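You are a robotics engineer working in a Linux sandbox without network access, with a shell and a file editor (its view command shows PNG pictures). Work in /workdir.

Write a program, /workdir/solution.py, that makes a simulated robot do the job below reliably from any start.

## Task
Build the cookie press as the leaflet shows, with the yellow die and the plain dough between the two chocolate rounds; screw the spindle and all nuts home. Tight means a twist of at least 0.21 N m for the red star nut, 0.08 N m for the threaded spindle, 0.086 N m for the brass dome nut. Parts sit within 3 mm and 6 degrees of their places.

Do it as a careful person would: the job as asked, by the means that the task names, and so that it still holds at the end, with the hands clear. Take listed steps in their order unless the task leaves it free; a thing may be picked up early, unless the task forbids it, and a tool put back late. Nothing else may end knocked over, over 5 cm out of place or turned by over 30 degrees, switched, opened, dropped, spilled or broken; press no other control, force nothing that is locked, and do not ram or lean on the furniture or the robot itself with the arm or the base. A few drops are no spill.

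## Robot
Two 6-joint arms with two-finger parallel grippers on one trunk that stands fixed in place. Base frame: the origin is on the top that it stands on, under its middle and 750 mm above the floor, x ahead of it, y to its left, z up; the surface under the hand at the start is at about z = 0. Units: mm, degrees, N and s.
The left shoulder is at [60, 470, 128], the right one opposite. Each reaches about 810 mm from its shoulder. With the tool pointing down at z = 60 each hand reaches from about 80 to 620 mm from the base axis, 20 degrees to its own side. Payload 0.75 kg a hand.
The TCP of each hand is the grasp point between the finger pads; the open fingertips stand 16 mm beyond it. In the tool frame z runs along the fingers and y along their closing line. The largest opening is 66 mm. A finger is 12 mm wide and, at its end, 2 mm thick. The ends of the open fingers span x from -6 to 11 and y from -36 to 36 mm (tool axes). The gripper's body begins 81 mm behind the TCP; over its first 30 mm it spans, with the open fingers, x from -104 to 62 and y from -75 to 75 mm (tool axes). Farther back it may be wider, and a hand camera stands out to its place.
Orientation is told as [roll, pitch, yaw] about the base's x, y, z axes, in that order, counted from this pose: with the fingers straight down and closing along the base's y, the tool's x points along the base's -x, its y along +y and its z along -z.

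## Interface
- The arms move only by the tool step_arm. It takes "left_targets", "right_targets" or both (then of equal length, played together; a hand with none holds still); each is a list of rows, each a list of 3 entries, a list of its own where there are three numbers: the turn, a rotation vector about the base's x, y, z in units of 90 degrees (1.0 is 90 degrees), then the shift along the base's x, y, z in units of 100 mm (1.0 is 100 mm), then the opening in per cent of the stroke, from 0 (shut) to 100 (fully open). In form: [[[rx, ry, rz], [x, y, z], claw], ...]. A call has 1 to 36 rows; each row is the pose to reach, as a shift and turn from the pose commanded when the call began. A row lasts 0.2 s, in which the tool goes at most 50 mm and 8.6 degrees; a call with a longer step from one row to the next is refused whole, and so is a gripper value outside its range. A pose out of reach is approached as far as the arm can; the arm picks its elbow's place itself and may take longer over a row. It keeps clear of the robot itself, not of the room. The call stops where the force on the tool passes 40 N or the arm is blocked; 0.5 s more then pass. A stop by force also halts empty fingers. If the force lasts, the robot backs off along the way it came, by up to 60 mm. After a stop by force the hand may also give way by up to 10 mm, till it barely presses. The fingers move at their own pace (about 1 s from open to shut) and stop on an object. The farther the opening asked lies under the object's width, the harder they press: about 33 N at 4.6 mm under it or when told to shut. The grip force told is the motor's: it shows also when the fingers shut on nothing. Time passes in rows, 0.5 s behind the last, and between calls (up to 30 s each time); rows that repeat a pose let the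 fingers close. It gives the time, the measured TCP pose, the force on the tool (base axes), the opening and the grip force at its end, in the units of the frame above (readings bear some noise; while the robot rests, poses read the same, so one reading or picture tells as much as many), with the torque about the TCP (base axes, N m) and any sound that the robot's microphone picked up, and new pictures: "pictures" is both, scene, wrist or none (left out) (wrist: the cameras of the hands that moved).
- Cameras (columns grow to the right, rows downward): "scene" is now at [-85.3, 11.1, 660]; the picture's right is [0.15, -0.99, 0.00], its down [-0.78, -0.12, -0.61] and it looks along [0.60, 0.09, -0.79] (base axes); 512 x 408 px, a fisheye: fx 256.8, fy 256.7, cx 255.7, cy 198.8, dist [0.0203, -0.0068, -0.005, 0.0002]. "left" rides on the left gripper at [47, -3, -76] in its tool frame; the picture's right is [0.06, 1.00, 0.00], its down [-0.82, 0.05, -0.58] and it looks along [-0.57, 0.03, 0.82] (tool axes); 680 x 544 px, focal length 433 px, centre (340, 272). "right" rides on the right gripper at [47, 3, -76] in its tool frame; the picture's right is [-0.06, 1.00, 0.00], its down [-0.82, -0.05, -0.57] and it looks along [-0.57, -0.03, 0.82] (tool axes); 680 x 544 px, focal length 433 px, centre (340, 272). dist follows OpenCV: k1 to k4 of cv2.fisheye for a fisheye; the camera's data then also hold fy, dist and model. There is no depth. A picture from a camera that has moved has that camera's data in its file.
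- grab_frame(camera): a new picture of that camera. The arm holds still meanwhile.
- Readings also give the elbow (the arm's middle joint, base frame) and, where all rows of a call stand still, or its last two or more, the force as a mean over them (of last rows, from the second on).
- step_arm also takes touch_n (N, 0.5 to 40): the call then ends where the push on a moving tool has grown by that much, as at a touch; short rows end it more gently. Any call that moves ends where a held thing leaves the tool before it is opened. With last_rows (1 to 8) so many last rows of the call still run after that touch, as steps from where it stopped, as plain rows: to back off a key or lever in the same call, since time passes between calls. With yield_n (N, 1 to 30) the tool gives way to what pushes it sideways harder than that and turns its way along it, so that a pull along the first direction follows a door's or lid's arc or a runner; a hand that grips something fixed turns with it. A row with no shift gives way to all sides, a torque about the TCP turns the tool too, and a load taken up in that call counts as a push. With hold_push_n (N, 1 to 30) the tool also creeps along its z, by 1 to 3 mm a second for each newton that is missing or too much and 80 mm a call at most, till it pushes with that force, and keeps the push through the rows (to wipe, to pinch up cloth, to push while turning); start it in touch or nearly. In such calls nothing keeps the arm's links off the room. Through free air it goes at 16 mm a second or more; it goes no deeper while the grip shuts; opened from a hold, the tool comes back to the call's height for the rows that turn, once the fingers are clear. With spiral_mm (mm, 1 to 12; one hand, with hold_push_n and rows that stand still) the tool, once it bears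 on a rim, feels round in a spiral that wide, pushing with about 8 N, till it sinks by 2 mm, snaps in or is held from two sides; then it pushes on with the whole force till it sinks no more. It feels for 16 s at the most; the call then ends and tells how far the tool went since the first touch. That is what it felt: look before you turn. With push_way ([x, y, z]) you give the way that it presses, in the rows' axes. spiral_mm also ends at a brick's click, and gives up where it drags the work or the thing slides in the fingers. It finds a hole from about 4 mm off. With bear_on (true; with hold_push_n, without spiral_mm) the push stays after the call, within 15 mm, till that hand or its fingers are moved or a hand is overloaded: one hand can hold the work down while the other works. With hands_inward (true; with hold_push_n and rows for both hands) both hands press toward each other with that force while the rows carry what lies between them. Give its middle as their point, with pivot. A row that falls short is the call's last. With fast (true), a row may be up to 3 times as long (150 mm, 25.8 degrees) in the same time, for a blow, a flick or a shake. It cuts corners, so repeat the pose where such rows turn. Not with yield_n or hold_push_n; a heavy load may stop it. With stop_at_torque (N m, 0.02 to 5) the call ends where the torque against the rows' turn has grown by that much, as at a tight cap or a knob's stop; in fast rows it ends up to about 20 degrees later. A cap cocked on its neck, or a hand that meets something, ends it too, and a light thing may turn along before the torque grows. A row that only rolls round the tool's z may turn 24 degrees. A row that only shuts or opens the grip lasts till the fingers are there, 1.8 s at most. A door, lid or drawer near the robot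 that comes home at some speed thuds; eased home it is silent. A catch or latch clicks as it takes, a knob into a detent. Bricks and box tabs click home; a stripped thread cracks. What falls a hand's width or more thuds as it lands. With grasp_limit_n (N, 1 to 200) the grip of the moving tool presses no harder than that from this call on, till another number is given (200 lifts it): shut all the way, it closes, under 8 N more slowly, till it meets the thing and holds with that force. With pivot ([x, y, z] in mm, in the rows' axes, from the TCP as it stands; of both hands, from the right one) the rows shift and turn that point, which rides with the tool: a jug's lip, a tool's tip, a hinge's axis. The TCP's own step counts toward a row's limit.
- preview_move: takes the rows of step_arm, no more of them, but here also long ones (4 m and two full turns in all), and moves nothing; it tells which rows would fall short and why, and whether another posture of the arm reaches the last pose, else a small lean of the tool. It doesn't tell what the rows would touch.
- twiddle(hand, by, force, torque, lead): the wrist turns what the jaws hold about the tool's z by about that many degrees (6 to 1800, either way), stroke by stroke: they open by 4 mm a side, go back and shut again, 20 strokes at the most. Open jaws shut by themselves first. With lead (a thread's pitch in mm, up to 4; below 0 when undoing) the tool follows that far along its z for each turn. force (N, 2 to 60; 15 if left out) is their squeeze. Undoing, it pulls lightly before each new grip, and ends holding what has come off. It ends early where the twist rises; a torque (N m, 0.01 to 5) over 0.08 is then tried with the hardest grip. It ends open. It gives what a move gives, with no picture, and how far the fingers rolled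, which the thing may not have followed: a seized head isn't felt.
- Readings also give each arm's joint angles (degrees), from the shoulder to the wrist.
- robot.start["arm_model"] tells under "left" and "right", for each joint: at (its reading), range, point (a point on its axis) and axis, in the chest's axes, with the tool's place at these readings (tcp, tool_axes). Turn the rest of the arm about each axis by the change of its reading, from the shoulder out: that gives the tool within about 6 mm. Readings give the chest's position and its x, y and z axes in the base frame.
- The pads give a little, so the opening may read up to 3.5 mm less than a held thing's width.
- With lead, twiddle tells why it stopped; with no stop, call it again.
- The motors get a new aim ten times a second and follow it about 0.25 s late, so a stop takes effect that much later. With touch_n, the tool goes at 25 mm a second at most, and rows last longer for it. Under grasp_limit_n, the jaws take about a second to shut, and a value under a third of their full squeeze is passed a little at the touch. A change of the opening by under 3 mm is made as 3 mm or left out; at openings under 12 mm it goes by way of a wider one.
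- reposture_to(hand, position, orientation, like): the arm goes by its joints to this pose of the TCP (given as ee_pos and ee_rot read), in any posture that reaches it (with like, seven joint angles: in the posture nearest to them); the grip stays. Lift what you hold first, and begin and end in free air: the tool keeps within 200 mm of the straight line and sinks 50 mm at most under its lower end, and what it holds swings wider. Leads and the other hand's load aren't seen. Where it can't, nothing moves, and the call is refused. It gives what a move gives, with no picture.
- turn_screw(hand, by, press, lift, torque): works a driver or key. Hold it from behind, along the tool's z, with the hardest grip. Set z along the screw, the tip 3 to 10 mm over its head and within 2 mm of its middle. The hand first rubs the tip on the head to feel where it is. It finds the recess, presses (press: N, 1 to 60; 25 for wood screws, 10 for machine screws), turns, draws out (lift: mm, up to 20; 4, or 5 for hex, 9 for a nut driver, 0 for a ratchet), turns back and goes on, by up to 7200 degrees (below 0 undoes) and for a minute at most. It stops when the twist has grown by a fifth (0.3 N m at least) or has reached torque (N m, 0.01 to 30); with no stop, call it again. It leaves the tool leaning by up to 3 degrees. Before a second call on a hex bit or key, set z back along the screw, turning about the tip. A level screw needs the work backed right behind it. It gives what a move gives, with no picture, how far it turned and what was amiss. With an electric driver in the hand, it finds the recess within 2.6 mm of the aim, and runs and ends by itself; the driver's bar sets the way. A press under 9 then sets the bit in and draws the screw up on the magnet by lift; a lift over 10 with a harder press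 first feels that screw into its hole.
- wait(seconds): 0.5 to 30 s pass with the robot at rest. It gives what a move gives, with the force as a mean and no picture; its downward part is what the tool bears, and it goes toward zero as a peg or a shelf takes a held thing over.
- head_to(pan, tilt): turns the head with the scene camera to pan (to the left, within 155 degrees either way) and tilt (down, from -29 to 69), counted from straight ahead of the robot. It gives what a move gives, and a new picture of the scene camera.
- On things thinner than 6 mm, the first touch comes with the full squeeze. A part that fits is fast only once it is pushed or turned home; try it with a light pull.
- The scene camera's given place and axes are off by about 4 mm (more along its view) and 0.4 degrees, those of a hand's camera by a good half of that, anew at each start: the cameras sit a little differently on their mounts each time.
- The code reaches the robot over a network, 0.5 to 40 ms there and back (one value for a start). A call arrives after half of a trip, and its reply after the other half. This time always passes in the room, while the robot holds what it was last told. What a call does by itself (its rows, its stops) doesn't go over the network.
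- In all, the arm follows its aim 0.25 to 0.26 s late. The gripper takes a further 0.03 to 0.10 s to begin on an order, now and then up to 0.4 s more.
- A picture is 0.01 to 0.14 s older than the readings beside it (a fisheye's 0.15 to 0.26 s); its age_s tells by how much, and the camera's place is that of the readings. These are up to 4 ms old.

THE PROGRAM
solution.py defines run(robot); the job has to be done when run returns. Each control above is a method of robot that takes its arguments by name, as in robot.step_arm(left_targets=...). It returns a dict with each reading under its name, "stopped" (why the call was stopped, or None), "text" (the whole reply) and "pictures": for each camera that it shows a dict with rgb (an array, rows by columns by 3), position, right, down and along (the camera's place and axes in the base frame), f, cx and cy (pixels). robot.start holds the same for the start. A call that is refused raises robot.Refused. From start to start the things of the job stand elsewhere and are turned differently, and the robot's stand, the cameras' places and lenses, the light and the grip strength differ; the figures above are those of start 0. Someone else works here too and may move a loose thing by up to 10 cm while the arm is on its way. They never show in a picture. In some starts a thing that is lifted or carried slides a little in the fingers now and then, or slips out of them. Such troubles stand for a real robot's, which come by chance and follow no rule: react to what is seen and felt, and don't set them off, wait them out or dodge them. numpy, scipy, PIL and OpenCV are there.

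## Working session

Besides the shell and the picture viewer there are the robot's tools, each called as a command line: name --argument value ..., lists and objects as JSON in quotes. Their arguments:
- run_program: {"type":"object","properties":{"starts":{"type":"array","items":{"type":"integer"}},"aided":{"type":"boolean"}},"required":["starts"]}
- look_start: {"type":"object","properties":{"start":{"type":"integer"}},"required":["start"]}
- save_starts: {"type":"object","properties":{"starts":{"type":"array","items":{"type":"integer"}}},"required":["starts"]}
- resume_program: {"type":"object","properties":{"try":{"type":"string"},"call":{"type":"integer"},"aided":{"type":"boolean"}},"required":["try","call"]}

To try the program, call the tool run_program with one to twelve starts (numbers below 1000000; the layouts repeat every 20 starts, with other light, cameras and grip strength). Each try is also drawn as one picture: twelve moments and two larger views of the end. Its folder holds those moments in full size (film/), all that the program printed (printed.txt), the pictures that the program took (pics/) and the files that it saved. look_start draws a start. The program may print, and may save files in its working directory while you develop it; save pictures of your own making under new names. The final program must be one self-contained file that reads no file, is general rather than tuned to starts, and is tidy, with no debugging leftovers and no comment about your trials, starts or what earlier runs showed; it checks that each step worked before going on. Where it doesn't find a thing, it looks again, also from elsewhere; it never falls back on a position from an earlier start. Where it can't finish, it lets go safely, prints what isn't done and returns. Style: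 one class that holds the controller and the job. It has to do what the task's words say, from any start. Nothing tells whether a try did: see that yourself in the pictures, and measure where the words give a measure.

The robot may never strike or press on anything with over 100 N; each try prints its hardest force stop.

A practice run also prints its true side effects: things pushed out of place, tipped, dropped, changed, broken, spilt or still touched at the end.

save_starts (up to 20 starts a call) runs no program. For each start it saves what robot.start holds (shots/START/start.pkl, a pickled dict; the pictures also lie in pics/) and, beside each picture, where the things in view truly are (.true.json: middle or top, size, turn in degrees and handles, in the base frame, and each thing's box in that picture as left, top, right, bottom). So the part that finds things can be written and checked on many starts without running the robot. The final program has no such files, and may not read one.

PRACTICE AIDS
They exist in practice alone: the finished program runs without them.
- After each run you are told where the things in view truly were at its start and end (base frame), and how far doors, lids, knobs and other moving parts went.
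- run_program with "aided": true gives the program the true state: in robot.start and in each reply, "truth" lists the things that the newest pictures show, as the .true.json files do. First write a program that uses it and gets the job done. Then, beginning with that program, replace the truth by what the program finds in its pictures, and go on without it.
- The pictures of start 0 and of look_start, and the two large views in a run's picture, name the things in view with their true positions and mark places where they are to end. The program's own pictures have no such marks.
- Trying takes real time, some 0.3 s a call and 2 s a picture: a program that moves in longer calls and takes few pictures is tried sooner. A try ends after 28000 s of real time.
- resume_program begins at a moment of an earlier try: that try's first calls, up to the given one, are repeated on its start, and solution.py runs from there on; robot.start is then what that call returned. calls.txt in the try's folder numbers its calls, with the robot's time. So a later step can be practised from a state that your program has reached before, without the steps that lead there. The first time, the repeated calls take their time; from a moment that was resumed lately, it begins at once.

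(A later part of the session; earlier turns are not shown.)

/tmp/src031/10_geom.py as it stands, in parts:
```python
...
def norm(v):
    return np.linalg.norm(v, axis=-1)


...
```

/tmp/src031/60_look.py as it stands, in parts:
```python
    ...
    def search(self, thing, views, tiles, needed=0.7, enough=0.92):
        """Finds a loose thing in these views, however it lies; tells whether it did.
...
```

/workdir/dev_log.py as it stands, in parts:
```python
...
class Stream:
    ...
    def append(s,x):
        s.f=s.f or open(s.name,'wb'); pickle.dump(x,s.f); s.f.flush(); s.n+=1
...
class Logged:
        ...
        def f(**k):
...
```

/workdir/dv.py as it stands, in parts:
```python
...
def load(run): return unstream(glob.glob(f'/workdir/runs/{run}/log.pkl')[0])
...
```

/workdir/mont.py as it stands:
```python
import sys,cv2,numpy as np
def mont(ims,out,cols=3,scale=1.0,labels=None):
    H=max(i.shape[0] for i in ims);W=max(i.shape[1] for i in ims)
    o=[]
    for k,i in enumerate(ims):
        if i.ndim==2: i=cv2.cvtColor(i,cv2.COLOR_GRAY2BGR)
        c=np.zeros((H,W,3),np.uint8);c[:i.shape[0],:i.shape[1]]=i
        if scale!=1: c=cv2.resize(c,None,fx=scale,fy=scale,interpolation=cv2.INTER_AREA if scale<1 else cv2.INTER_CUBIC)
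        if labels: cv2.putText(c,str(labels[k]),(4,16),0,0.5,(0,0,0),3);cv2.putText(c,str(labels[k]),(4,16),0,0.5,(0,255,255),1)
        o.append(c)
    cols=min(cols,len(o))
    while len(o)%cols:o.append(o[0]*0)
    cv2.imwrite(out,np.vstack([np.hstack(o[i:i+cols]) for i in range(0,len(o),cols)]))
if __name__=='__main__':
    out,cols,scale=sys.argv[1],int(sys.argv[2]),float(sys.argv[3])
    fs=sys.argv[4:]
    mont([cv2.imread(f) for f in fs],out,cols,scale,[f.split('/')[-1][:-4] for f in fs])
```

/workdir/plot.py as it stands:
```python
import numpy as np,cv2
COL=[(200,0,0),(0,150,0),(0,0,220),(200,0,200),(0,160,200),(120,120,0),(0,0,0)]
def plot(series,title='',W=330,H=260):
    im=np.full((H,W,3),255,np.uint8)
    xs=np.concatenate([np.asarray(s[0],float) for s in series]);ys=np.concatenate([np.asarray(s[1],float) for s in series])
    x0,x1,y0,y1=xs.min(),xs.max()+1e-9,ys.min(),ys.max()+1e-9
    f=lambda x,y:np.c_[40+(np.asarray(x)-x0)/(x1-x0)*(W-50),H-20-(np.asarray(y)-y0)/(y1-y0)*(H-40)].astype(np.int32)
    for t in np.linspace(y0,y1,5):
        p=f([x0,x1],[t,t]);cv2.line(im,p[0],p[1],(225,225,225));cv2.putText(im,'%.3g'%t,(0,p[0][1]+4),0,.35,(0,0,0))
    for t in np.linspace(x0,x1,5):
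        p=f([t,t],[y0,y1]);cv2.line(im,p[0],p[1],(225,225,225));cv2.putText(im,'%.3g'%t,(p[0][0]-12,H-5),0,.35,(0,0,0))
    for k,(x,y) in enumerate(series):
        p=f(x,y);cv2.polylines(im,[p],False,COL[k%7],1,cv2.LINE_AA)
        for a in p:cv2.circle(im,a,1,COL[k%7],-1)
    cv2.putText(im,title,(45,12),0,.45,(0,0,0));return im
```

```bash
cd /workdir && cat src/60_look.py && grep -n "ribbing" src/*.py && sed -n '/^def ribbing/,/^def [a-z]*(/p' src/30_vision.py && sed -n '/^def evidence/,/^$/p' src/30_vision.py && sed -n '/^def at_rest/,/^$/p' src/35_search.py
```

```text
    # ---- looking

    def snap(self, *arms):
        """An undeveloped view from each of these hands, taken at rest."""
        self.play(*[(arm, [arm.joints]) for arm in arms], pictures="wrist")
        return [self.view_from(arm) for arm in arms]

    def look(self, arm):
        return [develop(view) for view in self.snap(arm)]

    def view_from(self, arm):
        picture = self.reply["pictures"][arm.hand]
        camera = pose(picture["position"], turn(turn_of(np.transpose([picture[k] for k in ("right", "down", "along")]))))
        return orient(Record(arm=arm, joints=arm.joints, mount=inverse(arm.reading) @ camera, rgb=picture["rgb"],
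                             focal=picture["f"], centre=np.array([picture["cx"], picture["cy"]]) - 0.5, width=arm.width))

    def look_at(self, point, earlier=(), subject=None, distances=(150, 210, 280)):
        """A view of a point from a free stance, and from another side than the earlier views."""
        ring, others, body, options = point + at_height(circle(14, 8), 0), self.others(subject), hand_body(OPEN), []
        for arm in self.arms:
            points = self.obstacles(arm)
            for distance, pitch, yaw in product(distances, (10, -10, -30), range(-90, 91, 22)):
                tool = tool_pose(point, 0, pitch, heading(point - SHOULDER[arm.hand]) + yaw) @ pose(-EYE - distance * GAZE)
                joints, eye = readings_for(arm, tool), carry(tool, EYE)
                if joint_room(joints) > 0 and tool[2, 3] > 125 and arm_gap(arm, body, joints, points) > 18:
                    novelty = min([35] + [angle(eye - point, view.camera[:3, 3] - point) for view in earlier]) / 35
                    cost = distance / 400 + norm((joints - arm.joints) * JOINT_LEVERS) / 1200 + 0.3 * arm.parked
                    cost += self.dice.uniform(0, 0.15)
                    options.append((cost - novelty - 2 * uncovered(eye, ring, others).mean(), arm, tool))
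        _, arm, tool = cheapest(options, "no stance to look from")
        self.travel(arm, tool)
        arm.opening = OPEN
        return self.look(arm)

    # ---- knowing where things are

    def others(self, thing):
        return [(other.form, other.at) for other in self.things.values() if other is not thing]

    def family(self, thing):
        """A thing and all that is fitted on it."""
        return [thing] + [member for other in self.things.values() if other.parent == thing.name
                          for member in self.family(other)]

    def put(self, thing, at):
        for member in self.family(thing)[1:]:
            member.at = at @ inverse(thing.at) @ member.at
        thing.at, thing.fallen = pose(at[:3, 3], turn(turn_of(at))), False

    def survey(self):
        """Calibrates the arms, and finds the fixtures and all things."""
        self.play(*[(arm, self.sweep(arm, [arm.joints + [0, -7, 0, 0, 7, 0]])) for arm in self.arms])
        views = []
        for station in CALIBRATION_POSES + SURVEY_POSES:
            self.move_both(station)
            views += self.snap(*self.arms)
        spots = calibrate(self.arms, views)
        for arm in self.arms:
            arm.cast = colour_cast([view for view in views[:2 * len(CALIBRATION_POSES)] if view.arm is arm])
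        for view in views:
            develop(orient(view))
        self.move_both(PARKING_POSE)
        self.leaflet = leaflet_points(spots, self.dice)
        self.fixtures = np.vstack([self.fixtures, self.leaflet])
        for kind, form in FORMS.items():
            for name in [step.part for step in LEAFLET if step.part.startswith(kind)] or [kind]:
                holds = GRASPS.get(kind, [None])
                self.things[name] = Record(name=name, form=form, grasps=holds, grasp=holds[0], at=NOWHERE, parent=None,
                                           fallen=False, tight=False)
                self.search(self.things[name], views, self.tiles())
        self.level(views)
        for colour, height in (("board or mat", 10), ("cloth", 30), ("cloth", 50)):
            points = coloured_points(views, colour, height)
            for thing in self.things.values():
                if thing.form.colour != "teal" and lowest(thing.form, thing.at) < height - 5:
                    points = points[norm((points - middle_of(thing.form, thing.at))[:, :2]) > thing.form.radius + height / 4]
            self.fixtures = np.vstack([self.fixtures, points])
        for thing in self.things.values():
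            if not known(thing):
                with suppress(Failure):
                    self.hunt(thing)
            if thing.form is FORMS["spacer"] and not toppled(thing):
                self.fixtures = np.vstack([self.fixtures, carry(thing.at, PEG)])

    def level(self, views):
        """Tilts and shifts the arms' frame so that the upright things stand on their supports."""
        things = [thing for thing in self.things.values() if angle(thing.at[:3, 2], Z) < 1 and known(thing)]
        places = np.array([fit(best_views(views, thing.form, thing.at, 5), thing.form, thing.at, thing.at,
                               [3, 3, 3, 0.05, 0.05, 3], self.others(thing))[:3, 3] for thing in things])
        heights, use = wrap(places[:, 2], 10), np.ones(len(places), bool)
        for tolerance in (2, 1, 1):
            plane = np.linalg.lstsq(at_height(places[use, :2], 1), heights[use], rcond=None)[0]
            use = np.abs(at_height(places[:, :2], 1) @ plane - heights) < tolerance
        dbg("level", plane * [57, 57, 1], heights - at_height(places[:, :2], 1) @ plane)
        change = pose(-Z * plane[2], swing(np.r_[-plane[:2], 1], Z))
        for arm in self.arms:
            shoulder = pose(SHOULDER[arm.hand])
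            arm.errors[18:] = offset(change @ stepped(shoulder, arm.errors[18:]), shoulder)
        for view in views:
            view.camera = change @ view.camera
        for thing in self.things.values():
            if known(thing):
                self.put(thing, at_rest(views, thing.form, change @ thing.at, self.others(thing))[1])
        self.note(self.reply)

    def tiles(self, middle=(0, 0, 0), radius=np.inf):
        """Places to search, on the table and the fitted plates, round a middle and in front of the leaflet."""
        plates = [carry(thing.at, grid((-TILE, 0, TILE), [0], [thing.form.solids[0].top - 5]))
                  for thing in self.things.values() if thing.parent and thing.form.colour == "teal"]
        tiles = np.vstack([grid(range(30, 600, TILE), range(-500, 680, TILE), [0])] + plates)
        foot = self.leaflet[self.leaflet[:, 2] == 0]
        front = np.interp(tiles[:, 1], foot[:, 1], foot[:, 0], np.inf, np.inf)
        return tiles[(norm((tiles - middle)[:, :2]) < radius) & (tiles[:, 0] < front + 10)]

    def search(self, thing, views, tiles, needed=0.7, enough=0.92):
        """Finds a loose thing in these views, however it lies; tells whether it did.

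        needed and enough are shares of the evidence that good pictures give of it.
        """
        form, kin, hits = thing.form, [member.name for member in self.family(thing)], [(0, NOWHERE)]
        strangers = [(other.form, other.at) for other in self.things.values() if other.name not in kin]

        def possible(place):
            return norm(self.leaflet - middle_of(form, place)).min() > 16 and not overlaps(form, place, strangers)

        for tilt in [*form.tilts, *form.propped]:
            hits += candidates(views, form, tiles, tilt, self.others(thing), possible)
            score, at = max(hits, key=lambda hit: hit[0] + form.bias * hit[1][2, 2])
            if score > enough * form.clarity:
                break
        dbg("search", thing.name, round(score, 2), middle_of(form, at), angle(at[:3, 2], Z).round(), {round(angle(h[1][:3, 2], Z) / 10) * 10: round(float(h[0]), 2) for h in sorted(hits, key=lambda h: h[0]) if h[0] > 0.7 * score})
        if score > needed * form.clarity:
            self.put(thing, at)
        return score > needed * form.clarity

    def hunt(self, thing):
        """Looks for a loose thing, from where it was last known outward."""
        last, missed_before = middle_of(thing.form, thing.at) * [1, 1, 0], not known(thing)
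        places = sorted(grid((130, 280, 430), range(-400, 600, 160), [0]), key=lambda place: norm(place - last))
        for place in places if missed_before else [last] + places:
            views = []
            for _ in range(3):
                views += self.look_at(place + Z * 20, views, thing, (260, 330))
                if len(views) > 1 and self.search(thing, views, self.tiles(place, 170), 0.55) and self.confirm(thing, views):
                    return
        self.put(thing, NOWHERE)
        raise (Failure if missed_before else Setback)(f"the {thing.name} is nowhere to be seen")

    def confirm(self, thing, views):
        """Looks straight at a thing that has been glimpsed, to see how it lies; tells whether it is there."""
        middle = middle_of(thing.form, thing.at)
        for _ in range(2):
            views = views + self.look_at(middle, views, thing, (210, 280))
        return self.search(thing, views, self.tiles(middle, 60), enough=np.inf)

    def track(self, thing, views, near, far, guesses=()):
        """Brings a thing's pose up to date from these views; tells whether they show it."""
        score, at = max((polish(views, thing.form, at, near, far, self.others(thing), self.dice)
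                         for at in (thing.at, *guesses)), key=lambda hit: hit[0])
        dbg_fit(self, thing, views, score, at)
        shown = score > (0.68 if thing.fallen else 0.6) * thing.form.clarity
        if shown:
            self.put(thing, at)
        return shown

    def track_upright(self, thing, views):
        return self.track(thing, views, [1.5, 1.5, 0.3, 0.15, 0.15, 1], [5, 5, 0.3, 0.15, 0.15, 4])

    def measure_load(self, arm, views):
        """Sees how the held part sits in the fingers."""
        slacks = np.array([[1, 0.5, 0.7, 0.7, 1.5, 1], [4, 0.7, 4, 1, 7, 2]])
        if arm.load.grasp.soft:  # a squashed outline tells only the place across the fingers
            slacks *= [1, 0.01, 0.1, 0.03, 0.02, 0.1]
        lever = arm.load.at[:3, 3] - carry(arm.tool, Z * 13)
        near, far = (covariance(slack, arm.tool[:3, :3], lever) for slack in slacks)
        if not self.track(arm.load, views, near, far) and arm.width < arm.load.grasp.width - 10:
            arm.load.fallen, arm.load = True, None
            raise Setback("the part has left the fingers")
        arm.hold = inverse(arm.tool) @ arm.load.at

src/30_vision.py:192:def ribbing(views, form, at, others):
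src/35_search.py:112:    return score * (0.3 + 0.7 * ribbing(views, form, at, others)), at
def ribbing(views, form, at, others):
    """How plainly (0 to 1) the pictures show the stripes of a form's thread, if it has one."""
    core, plainness = form.solids[0], [0.0]
    if not len(core.crests):
        return 1.0
    heights = np.arange(core.crests[0], core.crests[-1], 0.5)
    wave = np.exp(2j * np.pi * heights / (core.crests[1] - core.crests[0]))
    for view, aside in product(views, (-25, 0, 25)):
        eye = carry(inverse(at), view.camera[:3, 3])
        line = turn(Z * aside) @ unit(eye * [1, 1, 0]) * core.outline + np.outer(heights, Z)
        seen = ~hidden(form.solids, eye, line) & in_sight(view, carry(at, line), others)
        if seen.sum() > 30:
            light = sample(view.lab, project(view, carry(at, line[seen]))[None])[0, :, 0] / 100
            plainness.append(3 * abs(np.mean((light - light.mean()) * wave[seen])) / (light.std() + 2))
    return min(max(plainness), 1)


def has_colour(hsv, colour):
    low, high = ((np.transpose(COLOURS[colour]) + [60, 0, 0]) // [2, 1, 1]).astype(np.uint8)
    return ((hsv >= low) & (hsv <= high)).all(-1)


def orient(view):
def evidence(views, form, at, others=()):
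    """How well (0 to 1) the pictures show this form's edges and colour at this pose."""
    found, expected, tinted, rim = 0.0, 15.0, 2.0, 4.0
    for view in views:
        edges = visible_edges(view, form, at, others)
        if len(edges.points) < 6:
            continue
        steps, strength = edge_profiles(view, edges, 1.5, form.colour == "clear")
        grain = pixels_of(view.grain, edges.pixels + edges.normal * steps[strength.argmax(1), None]) / 100
        doubled = (edges.normal @ [1, 1j]) ** 2
        aligned = np.clip((grain[:, 0] * doubled.real + grain[:, 1] * doubled.imag - 0.4) / 0.4, 0, 1)
        weight = edges.weight * np.where(edges.outline, 1.0, 0.5)
        found += weight @ (aligned * np.minimum(strength.max(1) / 0.6, 1))
        expected += weight.sum()
        bare = edges.outline & uncovered(view.camera[:3, 3], edges.points, others, None)
        bare &= carry(inverse(at), edges.points)[:, 2] < form.painted
        inside = (edges.pixels - 2.5 * edges.normal)[bare]
        tinted += has_colour(pixels_of(view.hsv, inside), form.colour).sum()
        rim += len(inside)
    return found / expected * min(1, tinted / rim / 0.45)

def at_rest(views, form, at, others):
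    """The evidence for and the pose of a loose thing that lies near `at`; it is level unless seen to lean."""
    views = best_views(views, form, at, 5)
    leaning = fit(views, form, at, at, [5, 5, 3, 8, 8, 8], others)
    tilt, depth = resting_tilt(form, leaning), lowest(form, leaning)
    place = np.r_[middle_of(form, leaning)[:2], min(SUPPORTS, key=lambda height: abs(height - depth))]
    level = laid(form, place, heading(leaning[:3, 2] if 0 < tilt < 180 else leaning[:3, 0]), tilt)
    level = fit(views, form, level, level, [5, 5, 0.7, 0.05, 0.05, 8], others)
    scores = evidence(views, form, level, others), evidence(views, form, leaning, others) * (depth > -4)
    score, at = (scores[1], leaning) if scores[1] > scores[0] + 0.05 else (scores[0], level)
    return score * (0.3 + 0.7 * ribbing(views, form, at, others)), at
```

```bash
cd /workdir && cat src/25_catalogue.py && ./lv 032_start63 | grep -n "yellow die" | head -20; cat ed.py; cat dev_log.py
```

```text
POST_X, POST_TOP, COLLAR_TOP = 64.0, 202.0, 52.0
PEG = grid((-4, 4), (-4, 4), range(0, 25, 6))  # what a spacer is kept on


def post(x):
    return [solid(9, 14, COLLAR_TOP, x, rounding=(0, 0.6)), solid(5, COLLAR_TOP, 174, x, rounding=(0, 1)),
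            solid(4, 174, POST_TOP, x, rounding=(0, 1.5))]


def plate(width, thickness, holes=()):
    return solid(oblong(158, width), 0, thickness, rounding=(0.2, 0.2),
                 holes=[*holes, (POST_X, 0, 5.8), (-POST_X, 0, 5.8)])


FORMS = {
    "base": shape("teal", [solid(oblong(180, 115), 0, 14, rounding=(2.5, 2.5)), *post(POST_X), *post(-POST_X),
                           solid(33.2, 14, 16.3, holes=bore(31), rounding=(0, 0.8))],
                  repeat=180, tilts=[0], painted=COLLAR_TOP),
    "cradle": shape("teal", [plate(58, 10, bore(23.5))], repeat=180, tilts=[0]),
    "bridge": shape("teal", [plate(32, 14), solid(12.9, 14, 20, holes=bore(7), rounding=(0, 1.2))],
                    repeat=180, tilts=[0, 180], bias=0.035),
    "cup": shape("brass", [solid(22.5, 0, 13, holes=bore(18)), solid(28, 9, 30, holes=bore(23.9), rounding=(1.5, 1.5))],
                 tilts=[0, 90, 180]),
    "hand grip": shape("black", [solid(29, 0, 12, holes=bore(23.5), rounding=(2, 2)), solid(11, 0, 12, holes=bore(4.8))],
                       2.5, clarity=0.75, reversible=True),
    "yellow die": shape("yellow", [solid(22.5, 0, 9, holes=at_height(circle(10.8, 6), 3.9), rounding=(0.6, 0.6))],
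                        repeat=60, reversible=True),
    "red die": shape("red", [solid(22.5, 0, 9)]),
    "blue die": shape("blue", [solid(22.5, 0, 9)]),
    "dish": shape("steel", [solid(29, 0, 16, holes=bore(26.7), rounding=(3, 0.8)), solid(26.7, 0, 2.5, rounding=(0, 0))],
                  tilts=[0, 90, 180], bias=0.07),
    "chocolate dough": shape("brown", [solid(18, 0, 22, rounding=(2.4, 2.4))], reversible=True),
    "plain dough": shape("cream", [solid(18, 0, 22, rounding=(2.4, 2.4))], reversible=True),
    "star nut": shape("red", [solid(circle(16.3, 6), 3, 17, holes=bore(4.4), rounding=(0.3, 0.3)),
                              solid(10, 0, 3, holes=bore(4.4), rounding=(0.3, 0))],
                      2, repeat=60, tilts=[0, 90, 180], bias=-0.02),
    "piston": shape("white", [solid(19, 0, 10.5, rounding=(1.3, 1.3)), solid(7, 10.5, 26, rounding=(0, 1.2))], 2.5,
                    tilts=[0, 90, 128]),
    "dome nut": shape("brass", [solid(12.5, 0, 16, rounding=(0, 0)), solid(11.7, 12, 22, rounding=(0, 6.5)),
                                solid(4.4, 0, 2, rounding=(0, 0))], 2, tilts=[0, 90, 180], bias=-0.012),
    "spacer": shape("steel", [solid(9, 0, 110, holes=bore(5.7), rounding=(1, 1))], 2.5, clarity=0.8, reversible=True),
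    "barrel": shape("clear", [solid(22.5, 0, 80, holes=bore(19.8), rounding=(0.3, 0.3))], clarity=0.72, reversible=True),
    "holder": shape("wood", [solid(14, 0, 24, holes=bore(7.3), rounding=(0, 1.5))], 2, clarity=0.72, tilts=[0]),
    "spindle": shape("steel", [solid(5.6, 0, 48, rounding=(1.5, 0), crests=np.arange(5.4, 46, 4)),
                               solid(circle(14.6, 8, 22.5), 48, 63, rounding=(0.5, 0.5)),
                               solid(4, 63, 86, rounding=(0, 1))], 2, repeat=45, clarity=0.5, tilts=[0, 80.5, 93, 70]),
}


def grasps(width, floor, ceiling=0, force=200, step=15, spot=(0, 0), reach=8):
    """How a part is held: its width there, the fingertips' height on it from above or from below, and the squeeze.

    There is one for a wide and one for a narrow opening of the fingers.  step is the turn between
    the ways to hold it, spot is where it is held, and reach how much deeper it is taken from the side.
    """
    return [Record(width=width, opening=min(width + gap, OPEN), floor=floor, ceiling=ceiling, force=force,
                   soft=force < 7, step=step, spot=spot, reach=reach) for gap in (14, 7)]


# A part is fitted with its first kind of grasp; the others serve to set it aside or to turn it over.
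GRASPS = {
    "base": grasps(18, 37), "dish": grasps(58, 8, 11), "yellow die": grasps(45, 4.8), "cup": grasps(56, 15, 19),
    "cradle": grasps(58, 1.8, step=180, spot=(8, 0)) + grasps(5.5, 1.8, step=180, spot=(0, 26)),
    "barrel": grasps(45, 55, force=15) + grasps(45, 32, force=15),
    "chocolate dough": grasps(36, 11, force=3.5), "plain dough": grasps(36, 11, force=3.5),
    "piston": grasps(14, 13) + grasps(38, 1.8, 10),
    "spacer": grasps(18, 88, reach=3) + grasps(18, 68, reach=3) + grasps(18, 49, reach=3),
    "bridge": grasps(32, 2.5, step=180) + grasps(26, 15.2) + grasps(32, 2.5, 10, step=180, spot=(24, 0)),
    "star nut": grasps(28, 5, 12, step=60), "spindle": grasps(27, 49, step=45) + grasps(11, 26, reach=1),
    "hand grip": grasps(58, 2), "dome nut": grasps(25, 3, 9)}


def seating(part, onto, height, entry, x=0.0, fall=0.0, bite=3.5, play=6.0, thread=None):
    """A part's place on another.

    It enters `entry` above that place, has to be felt going in by `bite`, and is let go `fall`
    above its place, where the hand can go no deeper.  Seen within `play` of its axis, it is
    in its guide.  thread is a screw's pitch and the twist that is tight.
    """
    return Record(part=part, onto=onto, place=pose((x, 0, height)), entry=entry, fall=fall, bite=bite, play=play,
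                  thread=thread)


LEAFLET = (
    seating("dish", "base", 14, 2.5, bite=-2, play=3.2), seating("cradle", "base", COLLAR_TOP, 150, fall=39),
    seating("yellow die", "cup", 13, 17, fall=13, bite=1.9), seating("cup", "cradle", 0, 10), seating("barrel", "cup", 22, 8),
    seating("chocolate dough 1", "barrel", 0, 80, fall=74), seating("plain dough", "barrel", 22, 58, fall=52),
    seating("chocolate dough 2", "barrel", 44, 36, fall=30), seating("piston", "barrel", 66, 14, fall=2),
    seating("spacer 1", "base", 62, 140, POST_X), seating("spacer 2", "base", 62, 140, -POST_X),
    seating("bridge", "base", 172, 30),
    seating("star nut 1", "base", 186, 16, POST_X, thread=(1.25, 0.21)),
    seating("star nut 2", "base", 186, 16, -POST_X, thread=(1.25, 0.21)),
    seating("spindle", "bridge", -4.5, 24.5, thread=(4, 0.08)), seating("hand grip", "spindle", 63, 23),
    seating("dome nut", "spindle", 75.5, 11, bite=1, thread=(1.25, 0.086)))
FOOTING, TABLE = seating("base", None, 0, 0), seating(None, None, 0, 0)
STAND = seating("spindle", "holder", 0, 24)


def grip_pose(hold, pitch, pad=3.0):
    """The tool's pose in the frame of the part that it grips; pad is the part's place across the fingers."""
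    lean = np.radians(abs(pitch))
    depth = 3 + hold.reach * np.sin(lean) ** 2
    margin = depth * abs(np.cos(lean)) + 6 * np.sin(lean)
    height = hold.floor + margin if abs(pitch) <= 90 else hold.ceiling - margin
    return tool_pose((*hold.spot, height), pitch=pitch) @ pose((-pad, 0, depth - 16))


11:[38 72s] search yellow die 0.84 [265.71 -211.46 13.94] 0.0 {0: 0.84}
236:[199 356s] within yellow die [-79.87 -143.15 -13.13] 0.0
238:[201 361s] review yellow die 0.94
253:[201 361s] within yellow die [-79.87 -143.15 -13.13] 0.0
256:[204 370s] fit yellow die 0.81 [0.73 0.49 -0.51 -0.02 0.02 -0.13] [266.37 -210.96 9.82]
260:[208 374s] SETBACK yellow die something is in the way to the yellow die
267:[218 391s] fit yellow die 0.02 [-0.89 0.35 0.06 -0.03 -0.01 0.01] [265.48 -210.61 9.89]
269:[220 395s] fit yellow die 0.02 [-1.12 0.35 -0.24 0.06 -0.07 0.06] [265.26 -210.61 9.58]
271:[222 399s] fit yellow die 0.02 [-0.6 0.6 -0.22 -0.07 -0.18 -1.73] [265.77 -210.36 9.6]
272:[222 399s] locate yellow die 0
275:[226 405s] search yellow die 0.84 [296.73 -228.56 14.44] 0.0 {0: 0.84}
278:[230 416s] search yellow die 0.88 [296.11 -229.28 14.86] 0.0 {20: 0.74,0: 0.88}
279:[230 416s] within yellow die [-49.63 -161.2 -12.82] 0.0
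280:[230 416s] within yellow die [-49.63 -161.2 -12.82] 0.0
282:[232 418s] review yellow die 0.95
297:[232 418s] within yellow die [-49.63 -161.2 -12.82] 0.0
299:[234 422s] fit yellow die 0.8 [0.36 0.22 -0.57 -0.02 0.02 -0.2] [296.47 -229.06 9.8]
306:[241 430s] gripped yellow die 43.4 33.3
308:[244 434s] fit yellow die 0.77 [0.7 -0.32 -0.22 -1.45 0.13 0.23] [347.76 -68.1 62.05]
310:[246 436s] fit yellow die 0.79 [-0.14 -0.06 -0.08 -0.04 -0.06 -0.12] [323.23 -62.95 55.5]
import glob
def sub(a,b,n=1):
    hit=[f for f in glob.glob('/workdir/src/*.py') if a in open(f).read()]
    assert len(hit)==1,(hit,a)
    s=open(hit[0]).read();assert s.count(a)==n,(s.count(a),a)
    open(hit[0],'w').write(s.replace(a,b))
def fn(name,new):
    import re
    for f in glob.glob('/workdir/src/*.py'):
        s=open(f).read();m=re.search(r'^( *)def %s\(.*\n(?:(?:\1 +.*)?\n)*'%name,s,re.M)
        if m:
            tail=m.group(0)[len(m.group(0).rstrip('\n')):]
            open(f,'w').write(s[:m.start()]+(new.strip('\n')+tail if new else '')+s[m.end():]);return
    raise KeyError(name)


# ---- development only
import pickle, time, traceback, builtins
class Stream:
    def __init__(s,n): s.name=n; s.f=None; s.n=0
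    def append(s,x):
        s.f=s.f or open(s.name,'wb'); pickle.dump(x,s.f); s.f.flush(); s.n+=1
    def __len__(s): return s.n
class Logged:
    def __init__(s, robot):
        s.robot=robot; s.start=robot.start; s.Refused=robot.Refused; s.log=Stream('log.pkl'); s.log.append(('start',{},s.slim(robot.start))); s.f=open('log.txt','w'); s.t=robot.start['time_s']
    def slim(s,r):
        r=dict(r)
        if r.get('pictures'):
            r['pictures']={k:dict(v,rgb=cv2.imencode('.png',v['rgb'])[1].tobytes()) for k,v in r['pictures'].items()}
        return r
    def __getattr__(s,n):
        def f(**k):
            if s.t>s.limit or s.t>3600: raise RuntimeError('step takes too long')
            try: r=getattr(s.robot,n)(**k)
            except s.Refused as e:
                s.log.append((n,k,'Refused: '+str(e))); raise
            s.log.append((n,k,s.slim(r))); s.t=r.get('time_s',s.t)
            odd=[l for l in r.get('text','').splitlines() if not l.startswith(('left','right','chest','head','time','truth'))]
            if odd: dbg('ODD',odd)
            return r
        return f
    t=0;limit=1e9
def dbg(*a):
    builtins.print('[%d %.0fs]'%(len(ROBOT.log)-1,ROBOT.t),*a,file=ROBOT.f,flush=True)
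import os
FITS=Stream('fits.pkl')
def dbg_skip(*a): pass
def dbg_fit(s,thing,views,score,at):
    n=len(ROBOT.log)-1
    dbg('fit',thing.name,round(score,2),offset(at,thing.at),at[:3,3])
    FITS.append((n,thing.name,thing.at,at,score,{k:t.at for k,t in s.things.items()},[(v.call,v.arm.hand,v.camera,v.tool,v.arm.cast,cv2.imencode('.png',v.free)[1]) for v in views]))
def dbg_state(s,k):
    ROBOT.limit=ROBOT.t+520
    d={a:b for a,b in s.__dict__.items() if a not in('robot','reply','troubles') and not callable(b)}
    d['things']={n:Record(**dict(t.__dict__,form=None,grasp=None)) for n,t in s.things.items()}
    d['arms']=[Record(**dict(a.__dict__,load=a.load and a.load.name)) for a in s.arms]
    pickle.dump(d,open('state%s.pkl'%k,'wb'));dbg('STATE',k,'call',len(ROBOT.log)-1)
def restore(s,blob):
    import base64,zlib
    s.__dict__.update(pickle.loads(zlib.decompress(base64.b85decode(blob))))
    for n,t in s.things.items(): k=n.rstrip(' 12');t.form=FORMS[k];t.grasps=GRASPS.get(k,[None]);t.grasp=t.grasps[0];t.__dict__.setdefault('tight',False)
    for a in s.arms: a.load=a.load and s.things[a.load];a.__dict__.setdefault('pressed',0.)
    s.note(s.reply)
_vf=CookiePress.view_from
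def _view_from(s,arm):
    v=_vf(s,arm);v.call=len(ROBOT.log)-1;return v
CookiePress.view_from=_view_from
def run(robot):
    global ROBOT
    np.set_printoptions(suppress=True,precision=2,linewidth=200)
    ROBOT=Logged(robot)
    try: main(ROBOT)
    except Exception: dbg("".join(l for l in traceback.format_exc().splitlines(True) if not l.startswith("    "))); builtins.print(traceback.format_exc()[-80:])
    import resource; dbg('END cpu',round(time.process_time()),'MB',resource.getrusage(0).ru_maxrss//1024)
def dbg_more(): pass
def dbg_roll(s,arm):
    r=s.reply;h=arm.hand
    t=[(x['centre'],x['yaw'],x['tilt']) for x in r.get('truth') or [] if ('nut' in x['name'] or 'spindle' in x['name']) and norm(np.array(x['centre'][:2])-arm.tool[:2,3])<25]
    dbg('  roll q6 %.0f'%arm.joints[5],carry(arm.tool,Z*16).round(1),np.degrees(arm.tool[:2,2]).round(1),r[h+'_ft_force'],'T',r[h+'_ft_torque'][2],arm.width,*t)
def dbg_tight(s,arm,step):
    dbg('TIGHT',step.part,arm.load.at[2,3]-s.seat_of(step)[2,3])
    if PROBE and s.reply.get('truth') and step.part in ('spindle','dome nut'):
        def yaw():
            r=ROBOT.grab_frame(camera='scene');return [(x['name'][-7:],x['centre'][2],x['yaw']) for x in r.get('truth') or [] if 'spindle' in x['name'] or 'dome' in x['name'] or 'hand' in x['name']]
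        dbg('PROBE before',yaw())
        s.regrip(arm,step,carry(arm.tool,Z*13),arm.joints[5]-50 if arm.joints[5]>0 else arm.joints[5]-1)
        dbg('PROBE after',yaw());T=[]
        for _ in range(10):
            T.append(s.wind(arm,2,0))
            if T[-1]>.26: break
        dbg('PROBE',T,yaw())
PROBE=False
```

```bash
cd /workdir && ./lv 032_start63 | sed -n 253,262p; ./lv 032_start68 | awk -F'[][ ]' '$2>176 && $2<196' | grep -v option; cat > /tmp/q.py <<'E'
from dv import *
for run,lo,hi in (('032_start63',200,210),('032_start68',174,186)):
    L=load(run)
    for i in range(lo,hi):
        n,k,r=L[i]
        t=[(x['name'],x['centre']) for x in (r.get('truth') or []) if 'yellow' in x['name']]
        h='right' if 'right_targets' in k else 'left'
        print(i,n,[a for a in k if 'targets' not in a],len(k[h+'_targets']),r['time_s'],r[h+'_ee_pos'],r[h+'_ft_force'],t)
E
./py /tmp/q.py
```

```text
[201 361s] within yellow die [-79.87 -143.15 -13.13] 0.0
[201 361s] travel left 18 1 [-18. -29. 19. -2. 102. -19.]
[202 366s] travel right 18 1 [53. -5. 37. -3. 47. 7.]
[204 370s] fit yellow die 0.81 [0.73 0.49 -0.51 -0.02 0.02 -0.13] [266.37 -210.96 9.82]
[206 372s] feel [3.69 3.35 -7.04 0.76 -0.37 -0.19] 0.0 [-0.9,-1.5,1] 58.8
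[207 373s] feel [1.58 0.14 -4.12 0.41 -0.3 -0.12] 1.6 [-4,-5.6,12.6] 58.8
[208 374s] feel [-1.62 -2.89 -4.37 -0.52 0.47 -0.02] 4.4 [-4.8,-3.8,14.9] 58.8
[208 374s] SETBACK yellow die something is in the way to the yellow die
[210 376s] travel right 18 1 [56. 10. 7. -1. 62. 1.]
[212 379s] travel right 18 1 [66. 22. -12. -11. 76. 79.]
[177 322s] feel [-1.69 0.07 -1.95 -0.1 0.15 -0.11] 3.3 [-5.6,-1.9,15.5] 59.0
[178 323s] feel [-2.07 -0.24 -1.84 -0.19 0.12 -0.02] 4.4 [-7.1,-3.1,19.6] 59.2
[178 323s] settle [-2.07 -0.24 -1.84 -0.19 0.12 -0.02]
[179 324s] settle [-2.11 -0.07 -1.87 -0.14 0.24 -0.01]
[180 324s] settle [-2.28 0.1 -1.63 0.15 -0.06 0.33]
[181 325s] settle [-2.77 -0.86 -1.84 -0.1 0.06 0.39]
[182 326s] settle [-3. -1.01 -1.88 -0.16 0.25 0.39]
[183 327s] settle [-2.79 -1.11 -1.77 -0.15 0.25 -0.01]
[184 328s] settle [-2.53 -1.07 -1.71 -0.24 0.52 -0.32]
[185 329s] settle [-1.93 -0.64 -1.51 -0.12 0.46 -0.31]
[186 330s] settle [5.67 1.73 4.65 0.39 -1.69 0.1]
[187 331s] settle [5.29 1.19 4.36 0.1 -1.15 0.16]
[188 332s] settle [2.31 -0.96 3.37 -0.22 0.01 0.04]
[189 333s] settle [4.16 -0.09 2.94 -0.05 -0.46 0.06]
[190 334s] settle [1.65 0.28 0.97 0.36 -0.11 -0.36]
[191 335s] settle [0.9 0.65 0.84 0.4 0.02 0.05]
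[192 337s] gripped yellow die 7.9 32.8
[192 337s] SETBACK yellow die the grip on the yellow die failed
[194 339s] travel right 18 1 [48. 2. 16. -7. 68. 59.]
200 step_arm [] 14 360.3 [289.4, -52.3, 136.1] [-3.9, 7.6, -1.7] [('yellow flower die', [267.0, -211.0, 15.0])]
201 step_arm ['pictures'] 1 361.0 [289.4, -52.5, 136.1] [-4.1, 8.1, -0.7] [('yellow flower die', [267.0, -211.0, 15.0])]
202 step_arm [] 17 366.4 [243.2, 401.1, 271.0] [3.7, -1.0, 2.3] [('yellow flower die', [267.0, -211.0, 15.0])]
203 step_arm [] 10 369.1 [261.3, -210.7, 75.6] [1.2, -0.3, 2.5] [('yellow flower die', [267.0, -211.0, 15.0])]
204 step_arm ['pictures'] 1 369.8 [260.8, -210.3, 75.2] [0.6, -0.1, 2.7] [('yellow flower die', [267.0, -211.0, 15.0])]
205 step_arm [] 3 371.2 [263.0, -207.5, 53.5] [1.3, 0.6, 3.4] [('yellow flower die', [289.0, -232.0, 15.0])]
206 step_arm [] 2 372.3 [262.9, -207.4, 40.5] [-0.9, -1.5, 1.0] [('yellow flower die', [289.0, -232.0, 15.0])]
207 step_arm [] 2 373.2 [264.9, -204.2, 37.6] [-4.0, -5.6, 12.6] [('yellow flower die', [291.0, -230.0, 14.0])]
208 step_arm [] 2 374.1 [267.8, -201.3, 37.9] [-4.8, -3.8, 14.9] [('yellow flower die', [294.0, -226.0, 14.0])]
209 step_arm [] 1 374.8 [268.1, -201.2, 38.1] [-1.8, -0.7, 7.6] [('yellow flower die', [294.0, -226.0, 14.0])]
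174 step_arm [] 2 318.8 [308.9, -363.3, 34.2] [2.1, -0.1, 0.5] [('yellow flower die', [337.0, -372.0, 15.0])]
175 step_arm [] 2 319.8 [310.7, -362.3, 33.3] [-1.9, -0.8, 8.7] [('yellow flower die', [339.0, -371.0, 15.0])]
176 step_arm [] 2 320.7 [311.0, -362.3, 33.0] [-5.2, -1.7, 13.1] [('yellow flower die', [339.0, -371.0, 15.0])]
177 step_arm [] 2 321.6 [311.5, -362.4, 33.1] [-5.6, -1.9, 15.5] [('yellow flower die', [339.0, -371.0, 15.0])]
178 step_arm [] 2 322.6 [311.9, -362.1, 33.0] [-7.1, -3.1, 19.6] [('yellow flower die', [340.0, -371.0, 15.0])]
179 step_arm [] 2 323.6 [311.9, -362.3, 33.0] [-3.2, -3.6, 18.1] [('yellow flower die', [340.0, -371.0, 16.0])]
180 step_arm [] 2 324.5 [312.1, -362.4, 32.8] [-4.2, -4.5, 18.2] [('yellow flower die', [340.0, -371.0, 16.0])]
181 step_arm [] 2 325.4 [312.6, -361.5, 33.0] [-0.1, -0.6, 18.0] [('yellow flower die', [340.0, -370.0, 15.0])]
182 step_arm [] 2 326.4 [312.8, -361.4, 33.0] [2.6, -1.4, 17.5] [('yellow flower die', [340.0, -370.0, 15.0])]
183 step_arm [] 2 327.3 [312.6, -361.3, 32.9] [2.3, -0.8, 19.4] [('yellow flower die', [340.0, -369.0, 15.0])]
184 step_arm [] 2 328.3 [312.3, -361.4, 32.8] [3.5, -0.7, 20.7] [('yellow flower die', [340.0, -369.0, 16.0])]
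185 step_arm [] 2 329.2 [311.7, -361.8, 32.6] [1.3, -1.7, 18.7] [('yellow flower die', [340.0, -369.0, 18.0])]
```

```bash
cd /workdir; ls runs | tail -32; cat dv.py | head -60; cat lv
```

```text
028_start11
028_start12
028_start13
028_start17
028_start26
028_start28
028_start36
029_start18
029_start21
029_start30
029_start37
029_start39
029_start45
029_start54
030_start41
030_start42
030_start44
030_start46
030_start57
030_start74
031_start60
031_start63
031_start68
031_start72
031_start76
031_start94
032_start60
032_start63
032_start68
032_start72
032_start76
032_start94
import sys,glob,pickle,os,time
sys.path.insert(0,'/workdir')
from mont import mont
from plot import plot
for _f in sorted(glob.glob('/workdir/src/*.py'))[:0]: pass
exec(compile(''.join(open(f).read() for f in sorted(glob.glob('/workdir/src/*.py'))),'/workdir/solution.py','exec'))
np.set_printoptions(suppress=True,precision=2,linewidth=200)
dbg=print
def unstream(p):
    f=open(p,'rb');out=[]
    try:
        while True: out.append(pickle.load(f))
    except Exception: pass
    return out[0] if isinstance(out[0],list) else out
def load(run): return unstream(glob.glob(f'/workdir/runs/{run}/log.pkl')[0])
def full(r):
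    r=dict(r)
    if r.get('pictures'): r['pictures']={k:dict(v,rgb=cv2.imdecode(np.frombuffer(v['rgb'],'u1'),1)) for k,v in r['pictures'].items()}
    return r
def cal(n):
    V,P,T=pickle.load(open(f'/tmp/cal{n}.pkl','rb'))
    for v in V: v.free=np.ones(v.rgb.shape[:2],'u1')
    for v in V[:2]: v.arm.cast=colour_cast([u for u in V[:20] if u.arm is v.arm])
    for v in V: r=v.rgb;develop(orient(v));v.rgb=r
    return V,P,T
NS=(1,2,4,5,7,8,9,14,15,16)
def crop(v,c,mm,S=300,items=(),others=()):
    c=np.asarray(c,float);p=project(v,c);k=S/(mm*v.focal/carry(inverse(v.camera),c)[2])
    im=cv2.warpAffine(np.ascontiguousarray(v.rgb[...,::-1]),np.c_[-k*np.eye(2),S/2+k*p],(S,S),flags=cv2.INTER_CUBIC)
    for form,at in items:
        e=visible_edges(v,form,at,[o for o in list(items)+list(others) if o[1] is not at])
        for q,o in zip(S/2-(e.pixels-p)*k,e.outline): cv2.circle(im,(q*16).astype(int),12,(255,0,255) if o else (0,0,255),-1,cv2.LINE_AA,4)
    return im
def nearest(V,c,r=15):
    c=np.asarray(c,float);pts=c+grid((-r,r),(-r,r),(0,))
    return sorted([v for v in V if in_sight(v,pts,()).all()],key=lambda v:norm(v.camera[:3,3]-c))
SPIN={1:(382,225,23,115),2:(446,281,23,32),4:(357,328,22,90),7:(430,330,53,-90),16:(456,509,12,89),0:(398,506,12,0)}
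DOME={1:(452,-341,21),2:(442,-211,21),5:(407,-163,21),16:(471,-241,21)}
KEY={'base':'base','dish':'dish','cradle':'cradle','cup':'cup','yellow fl':'yellow die','barrel':'barrel','choc':'chocolate dough','plain':'plain dough','piston':'piston','spacer':'spacer','bridge':'bridge','star nut':'star nut','hand grip':'hand grip'}
def truth_items(T):
    return [(k,pose(t['centre'][:2]+t['foot_top_z'][:1],turn(Z*t['yaw'])),t.get('tilt',0)) for t in T for s,k in KEY.items() if s in t['name']]
def overlay(v,items):
    im=np.ascontiguousarray(v.rgb[...,::-1])
    for form,at in items:
        e=visible_edges(v,form,at,[o for o in items if o[1] is not at])
        for q,o in zip(e.pixels,e.outline): cv2.circle(im,(q*16).astype(int),12,(255,0,255) if o else (0,0,255),-1,cv2.LINE_AA,4)
    return im
def truth(n,T):
    G=pickle.load(open('/tmp/gt.pkl','rb'))[n]
    return [(k,G@a,t) for k,a,t in truth_items(T)]
def fits(run): return unstream(f'/workdir/runs/{run}/fits.pkl')
def fviews(log,f):
    V=[]
    for call,h,cam,tool,cast,free in f[6]:
        r=full(log[call][2]);p=r['pictures'][h]
        v=Record(arm=Record(hand=h,errors=np.zeros(24),cast=cast),joints=np.zeros(6),mount=pose(),rgb=p['rgb'],focal=p['f'],centre=np.array([p['cx'],p['cy']])-.5,width=r[h+'_gripper_width'],call=call)
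        v.free=cv2.imdecode(free,0);develop(v);v.rgb=p['rgb'];v.camera,v.tool,v.free=cam,tool,cv2.imdecode(free,0);v.joints=joints_for(h,tool_pose(r[h+'_ee_pos'],*r[h+'_ee_rot']));V.append(v)
    return V
FORM=lambda n:FORMS[n.rstrip(' 12')]
def show(specs,out='v/a.png',cols=4,S=400,mm=None):
#!/bin/bash
sed -e "s/, /,/g; s/  */ /g; s/\[ /[/g; s/ \]/]/g; s/\.0\([],)]\)/\1/g" runs/$1/log.txt
```

```bash
cd /workdir && cat > /tmp/q.py <<'E'
import re,glob,numpy as np
rows=[]
for d in sorted(glob.glob('/workdir/runs/0[23][0-9]_*/log.txt')):
    run=d.split('/')[-2]
    if run<'028' or run.startswith('031'): continue
    L=open(d).read().splitlines()
    for i,l in enumerate(L):
        if ' gripped ' in l or 'something is in the way' in l:
            j=i-1;ns=0
            while 'settle' in L[j]: j-=1;ns+=1
            F=[]
            while 'feel' in L[j]:
                m=re.search(r'feel \[(.*?)\] ([\d.]+) \[(.*?)\]',L[j]);F.insert(0,(float(m.group(2)),[float(x) for x in m.group(3).split(',')],[float(x) for x in m.group(1).split()]));j-=1
            if not F: continue
            name=re.search(r'(?:gripped|SETBACK) ([a-z ]+)',l).group(1).split(' something')[0].strip()
            ok='gripped' in l and 'SETBACK' not in L[i+1]
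            rows.append((run,l.split(']')[0],name,'ok' if ok else 'way' if 'way' in l else 'fail',ns,max(f[0] for f in F),max(f[1][2] for f in F),np.linalg.norm(F[-1][1]),np.linalg.norm(np.subtract(F[-1][1],F[0][1])),len(F),np.linalg.norm(F[-1][2][:3])))
ok=[r for r in rows if r[3]=='ok']
print(len(ok))
for k,n in ((4,'settles'),(5,'pressed'),(6,'maxFz'),(7,'|F|'),(8,'dF')): print(n,np.percentile([r[k] for r in ok],[50,90,97,99,100]).round(1))
for r in rows:
    if r[3]!='ok' or r[6]>9 or r[5]>3.5: print(*[round(x,1) if isinstance(x,float) else x for x in r])
E
python /tmp/q.py
```

```text
917
settles [ 2.  5.  7.  9. 12.]
pressed [0.  0.5 2.  3.1 4.5]
maxFz [3.3 4.9 5.5 5.9 6.5]
|F| [ 4.9 11.  12.  13.4 16. ]
dF [ 2.2  5.6  9.1 10.6 22.6]
028_start13 [983 1405s star nut ok 1 4.0 4.0 9.0 1.0 4 0.7
028_start26 [1083 1498s spindle way 0 5.0 6.6 14.2 9.5 4 6.6
029_start45 [345 594s barrel ok 3 4.5 1.7 2.1 9.8 8 1.4
030_start41 [420 818s hand grip fail 1 0.0 2.3 1.7 0.9 4 1.2
030_start44 [543 1052s bridge fail 3 0.0 2.6 6.9 0.8 3 2.7
030_start46 [250 517s spacer fail 6 0.0 1.6 4.5 5.9 3 1.2
032_start60 [710 1064s star nut way 0 4.2 2.6 9.9 0.0 1 21.3
032_start63 [208 374s yellow die way 0 4.4 14.9 16.1 14.6 3 5.5
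032_start68 [192 337s yellow die fail 14 4.4 19.6 21.1 18.2 6 2.8
032_start94 [917 1328s star nut way 0 4.0 4.1 12.1 4.7 2 6.3
032_start94 [934 1361s star nut way 0 4.5 4.8 12.0 1.9 2 12.6
```

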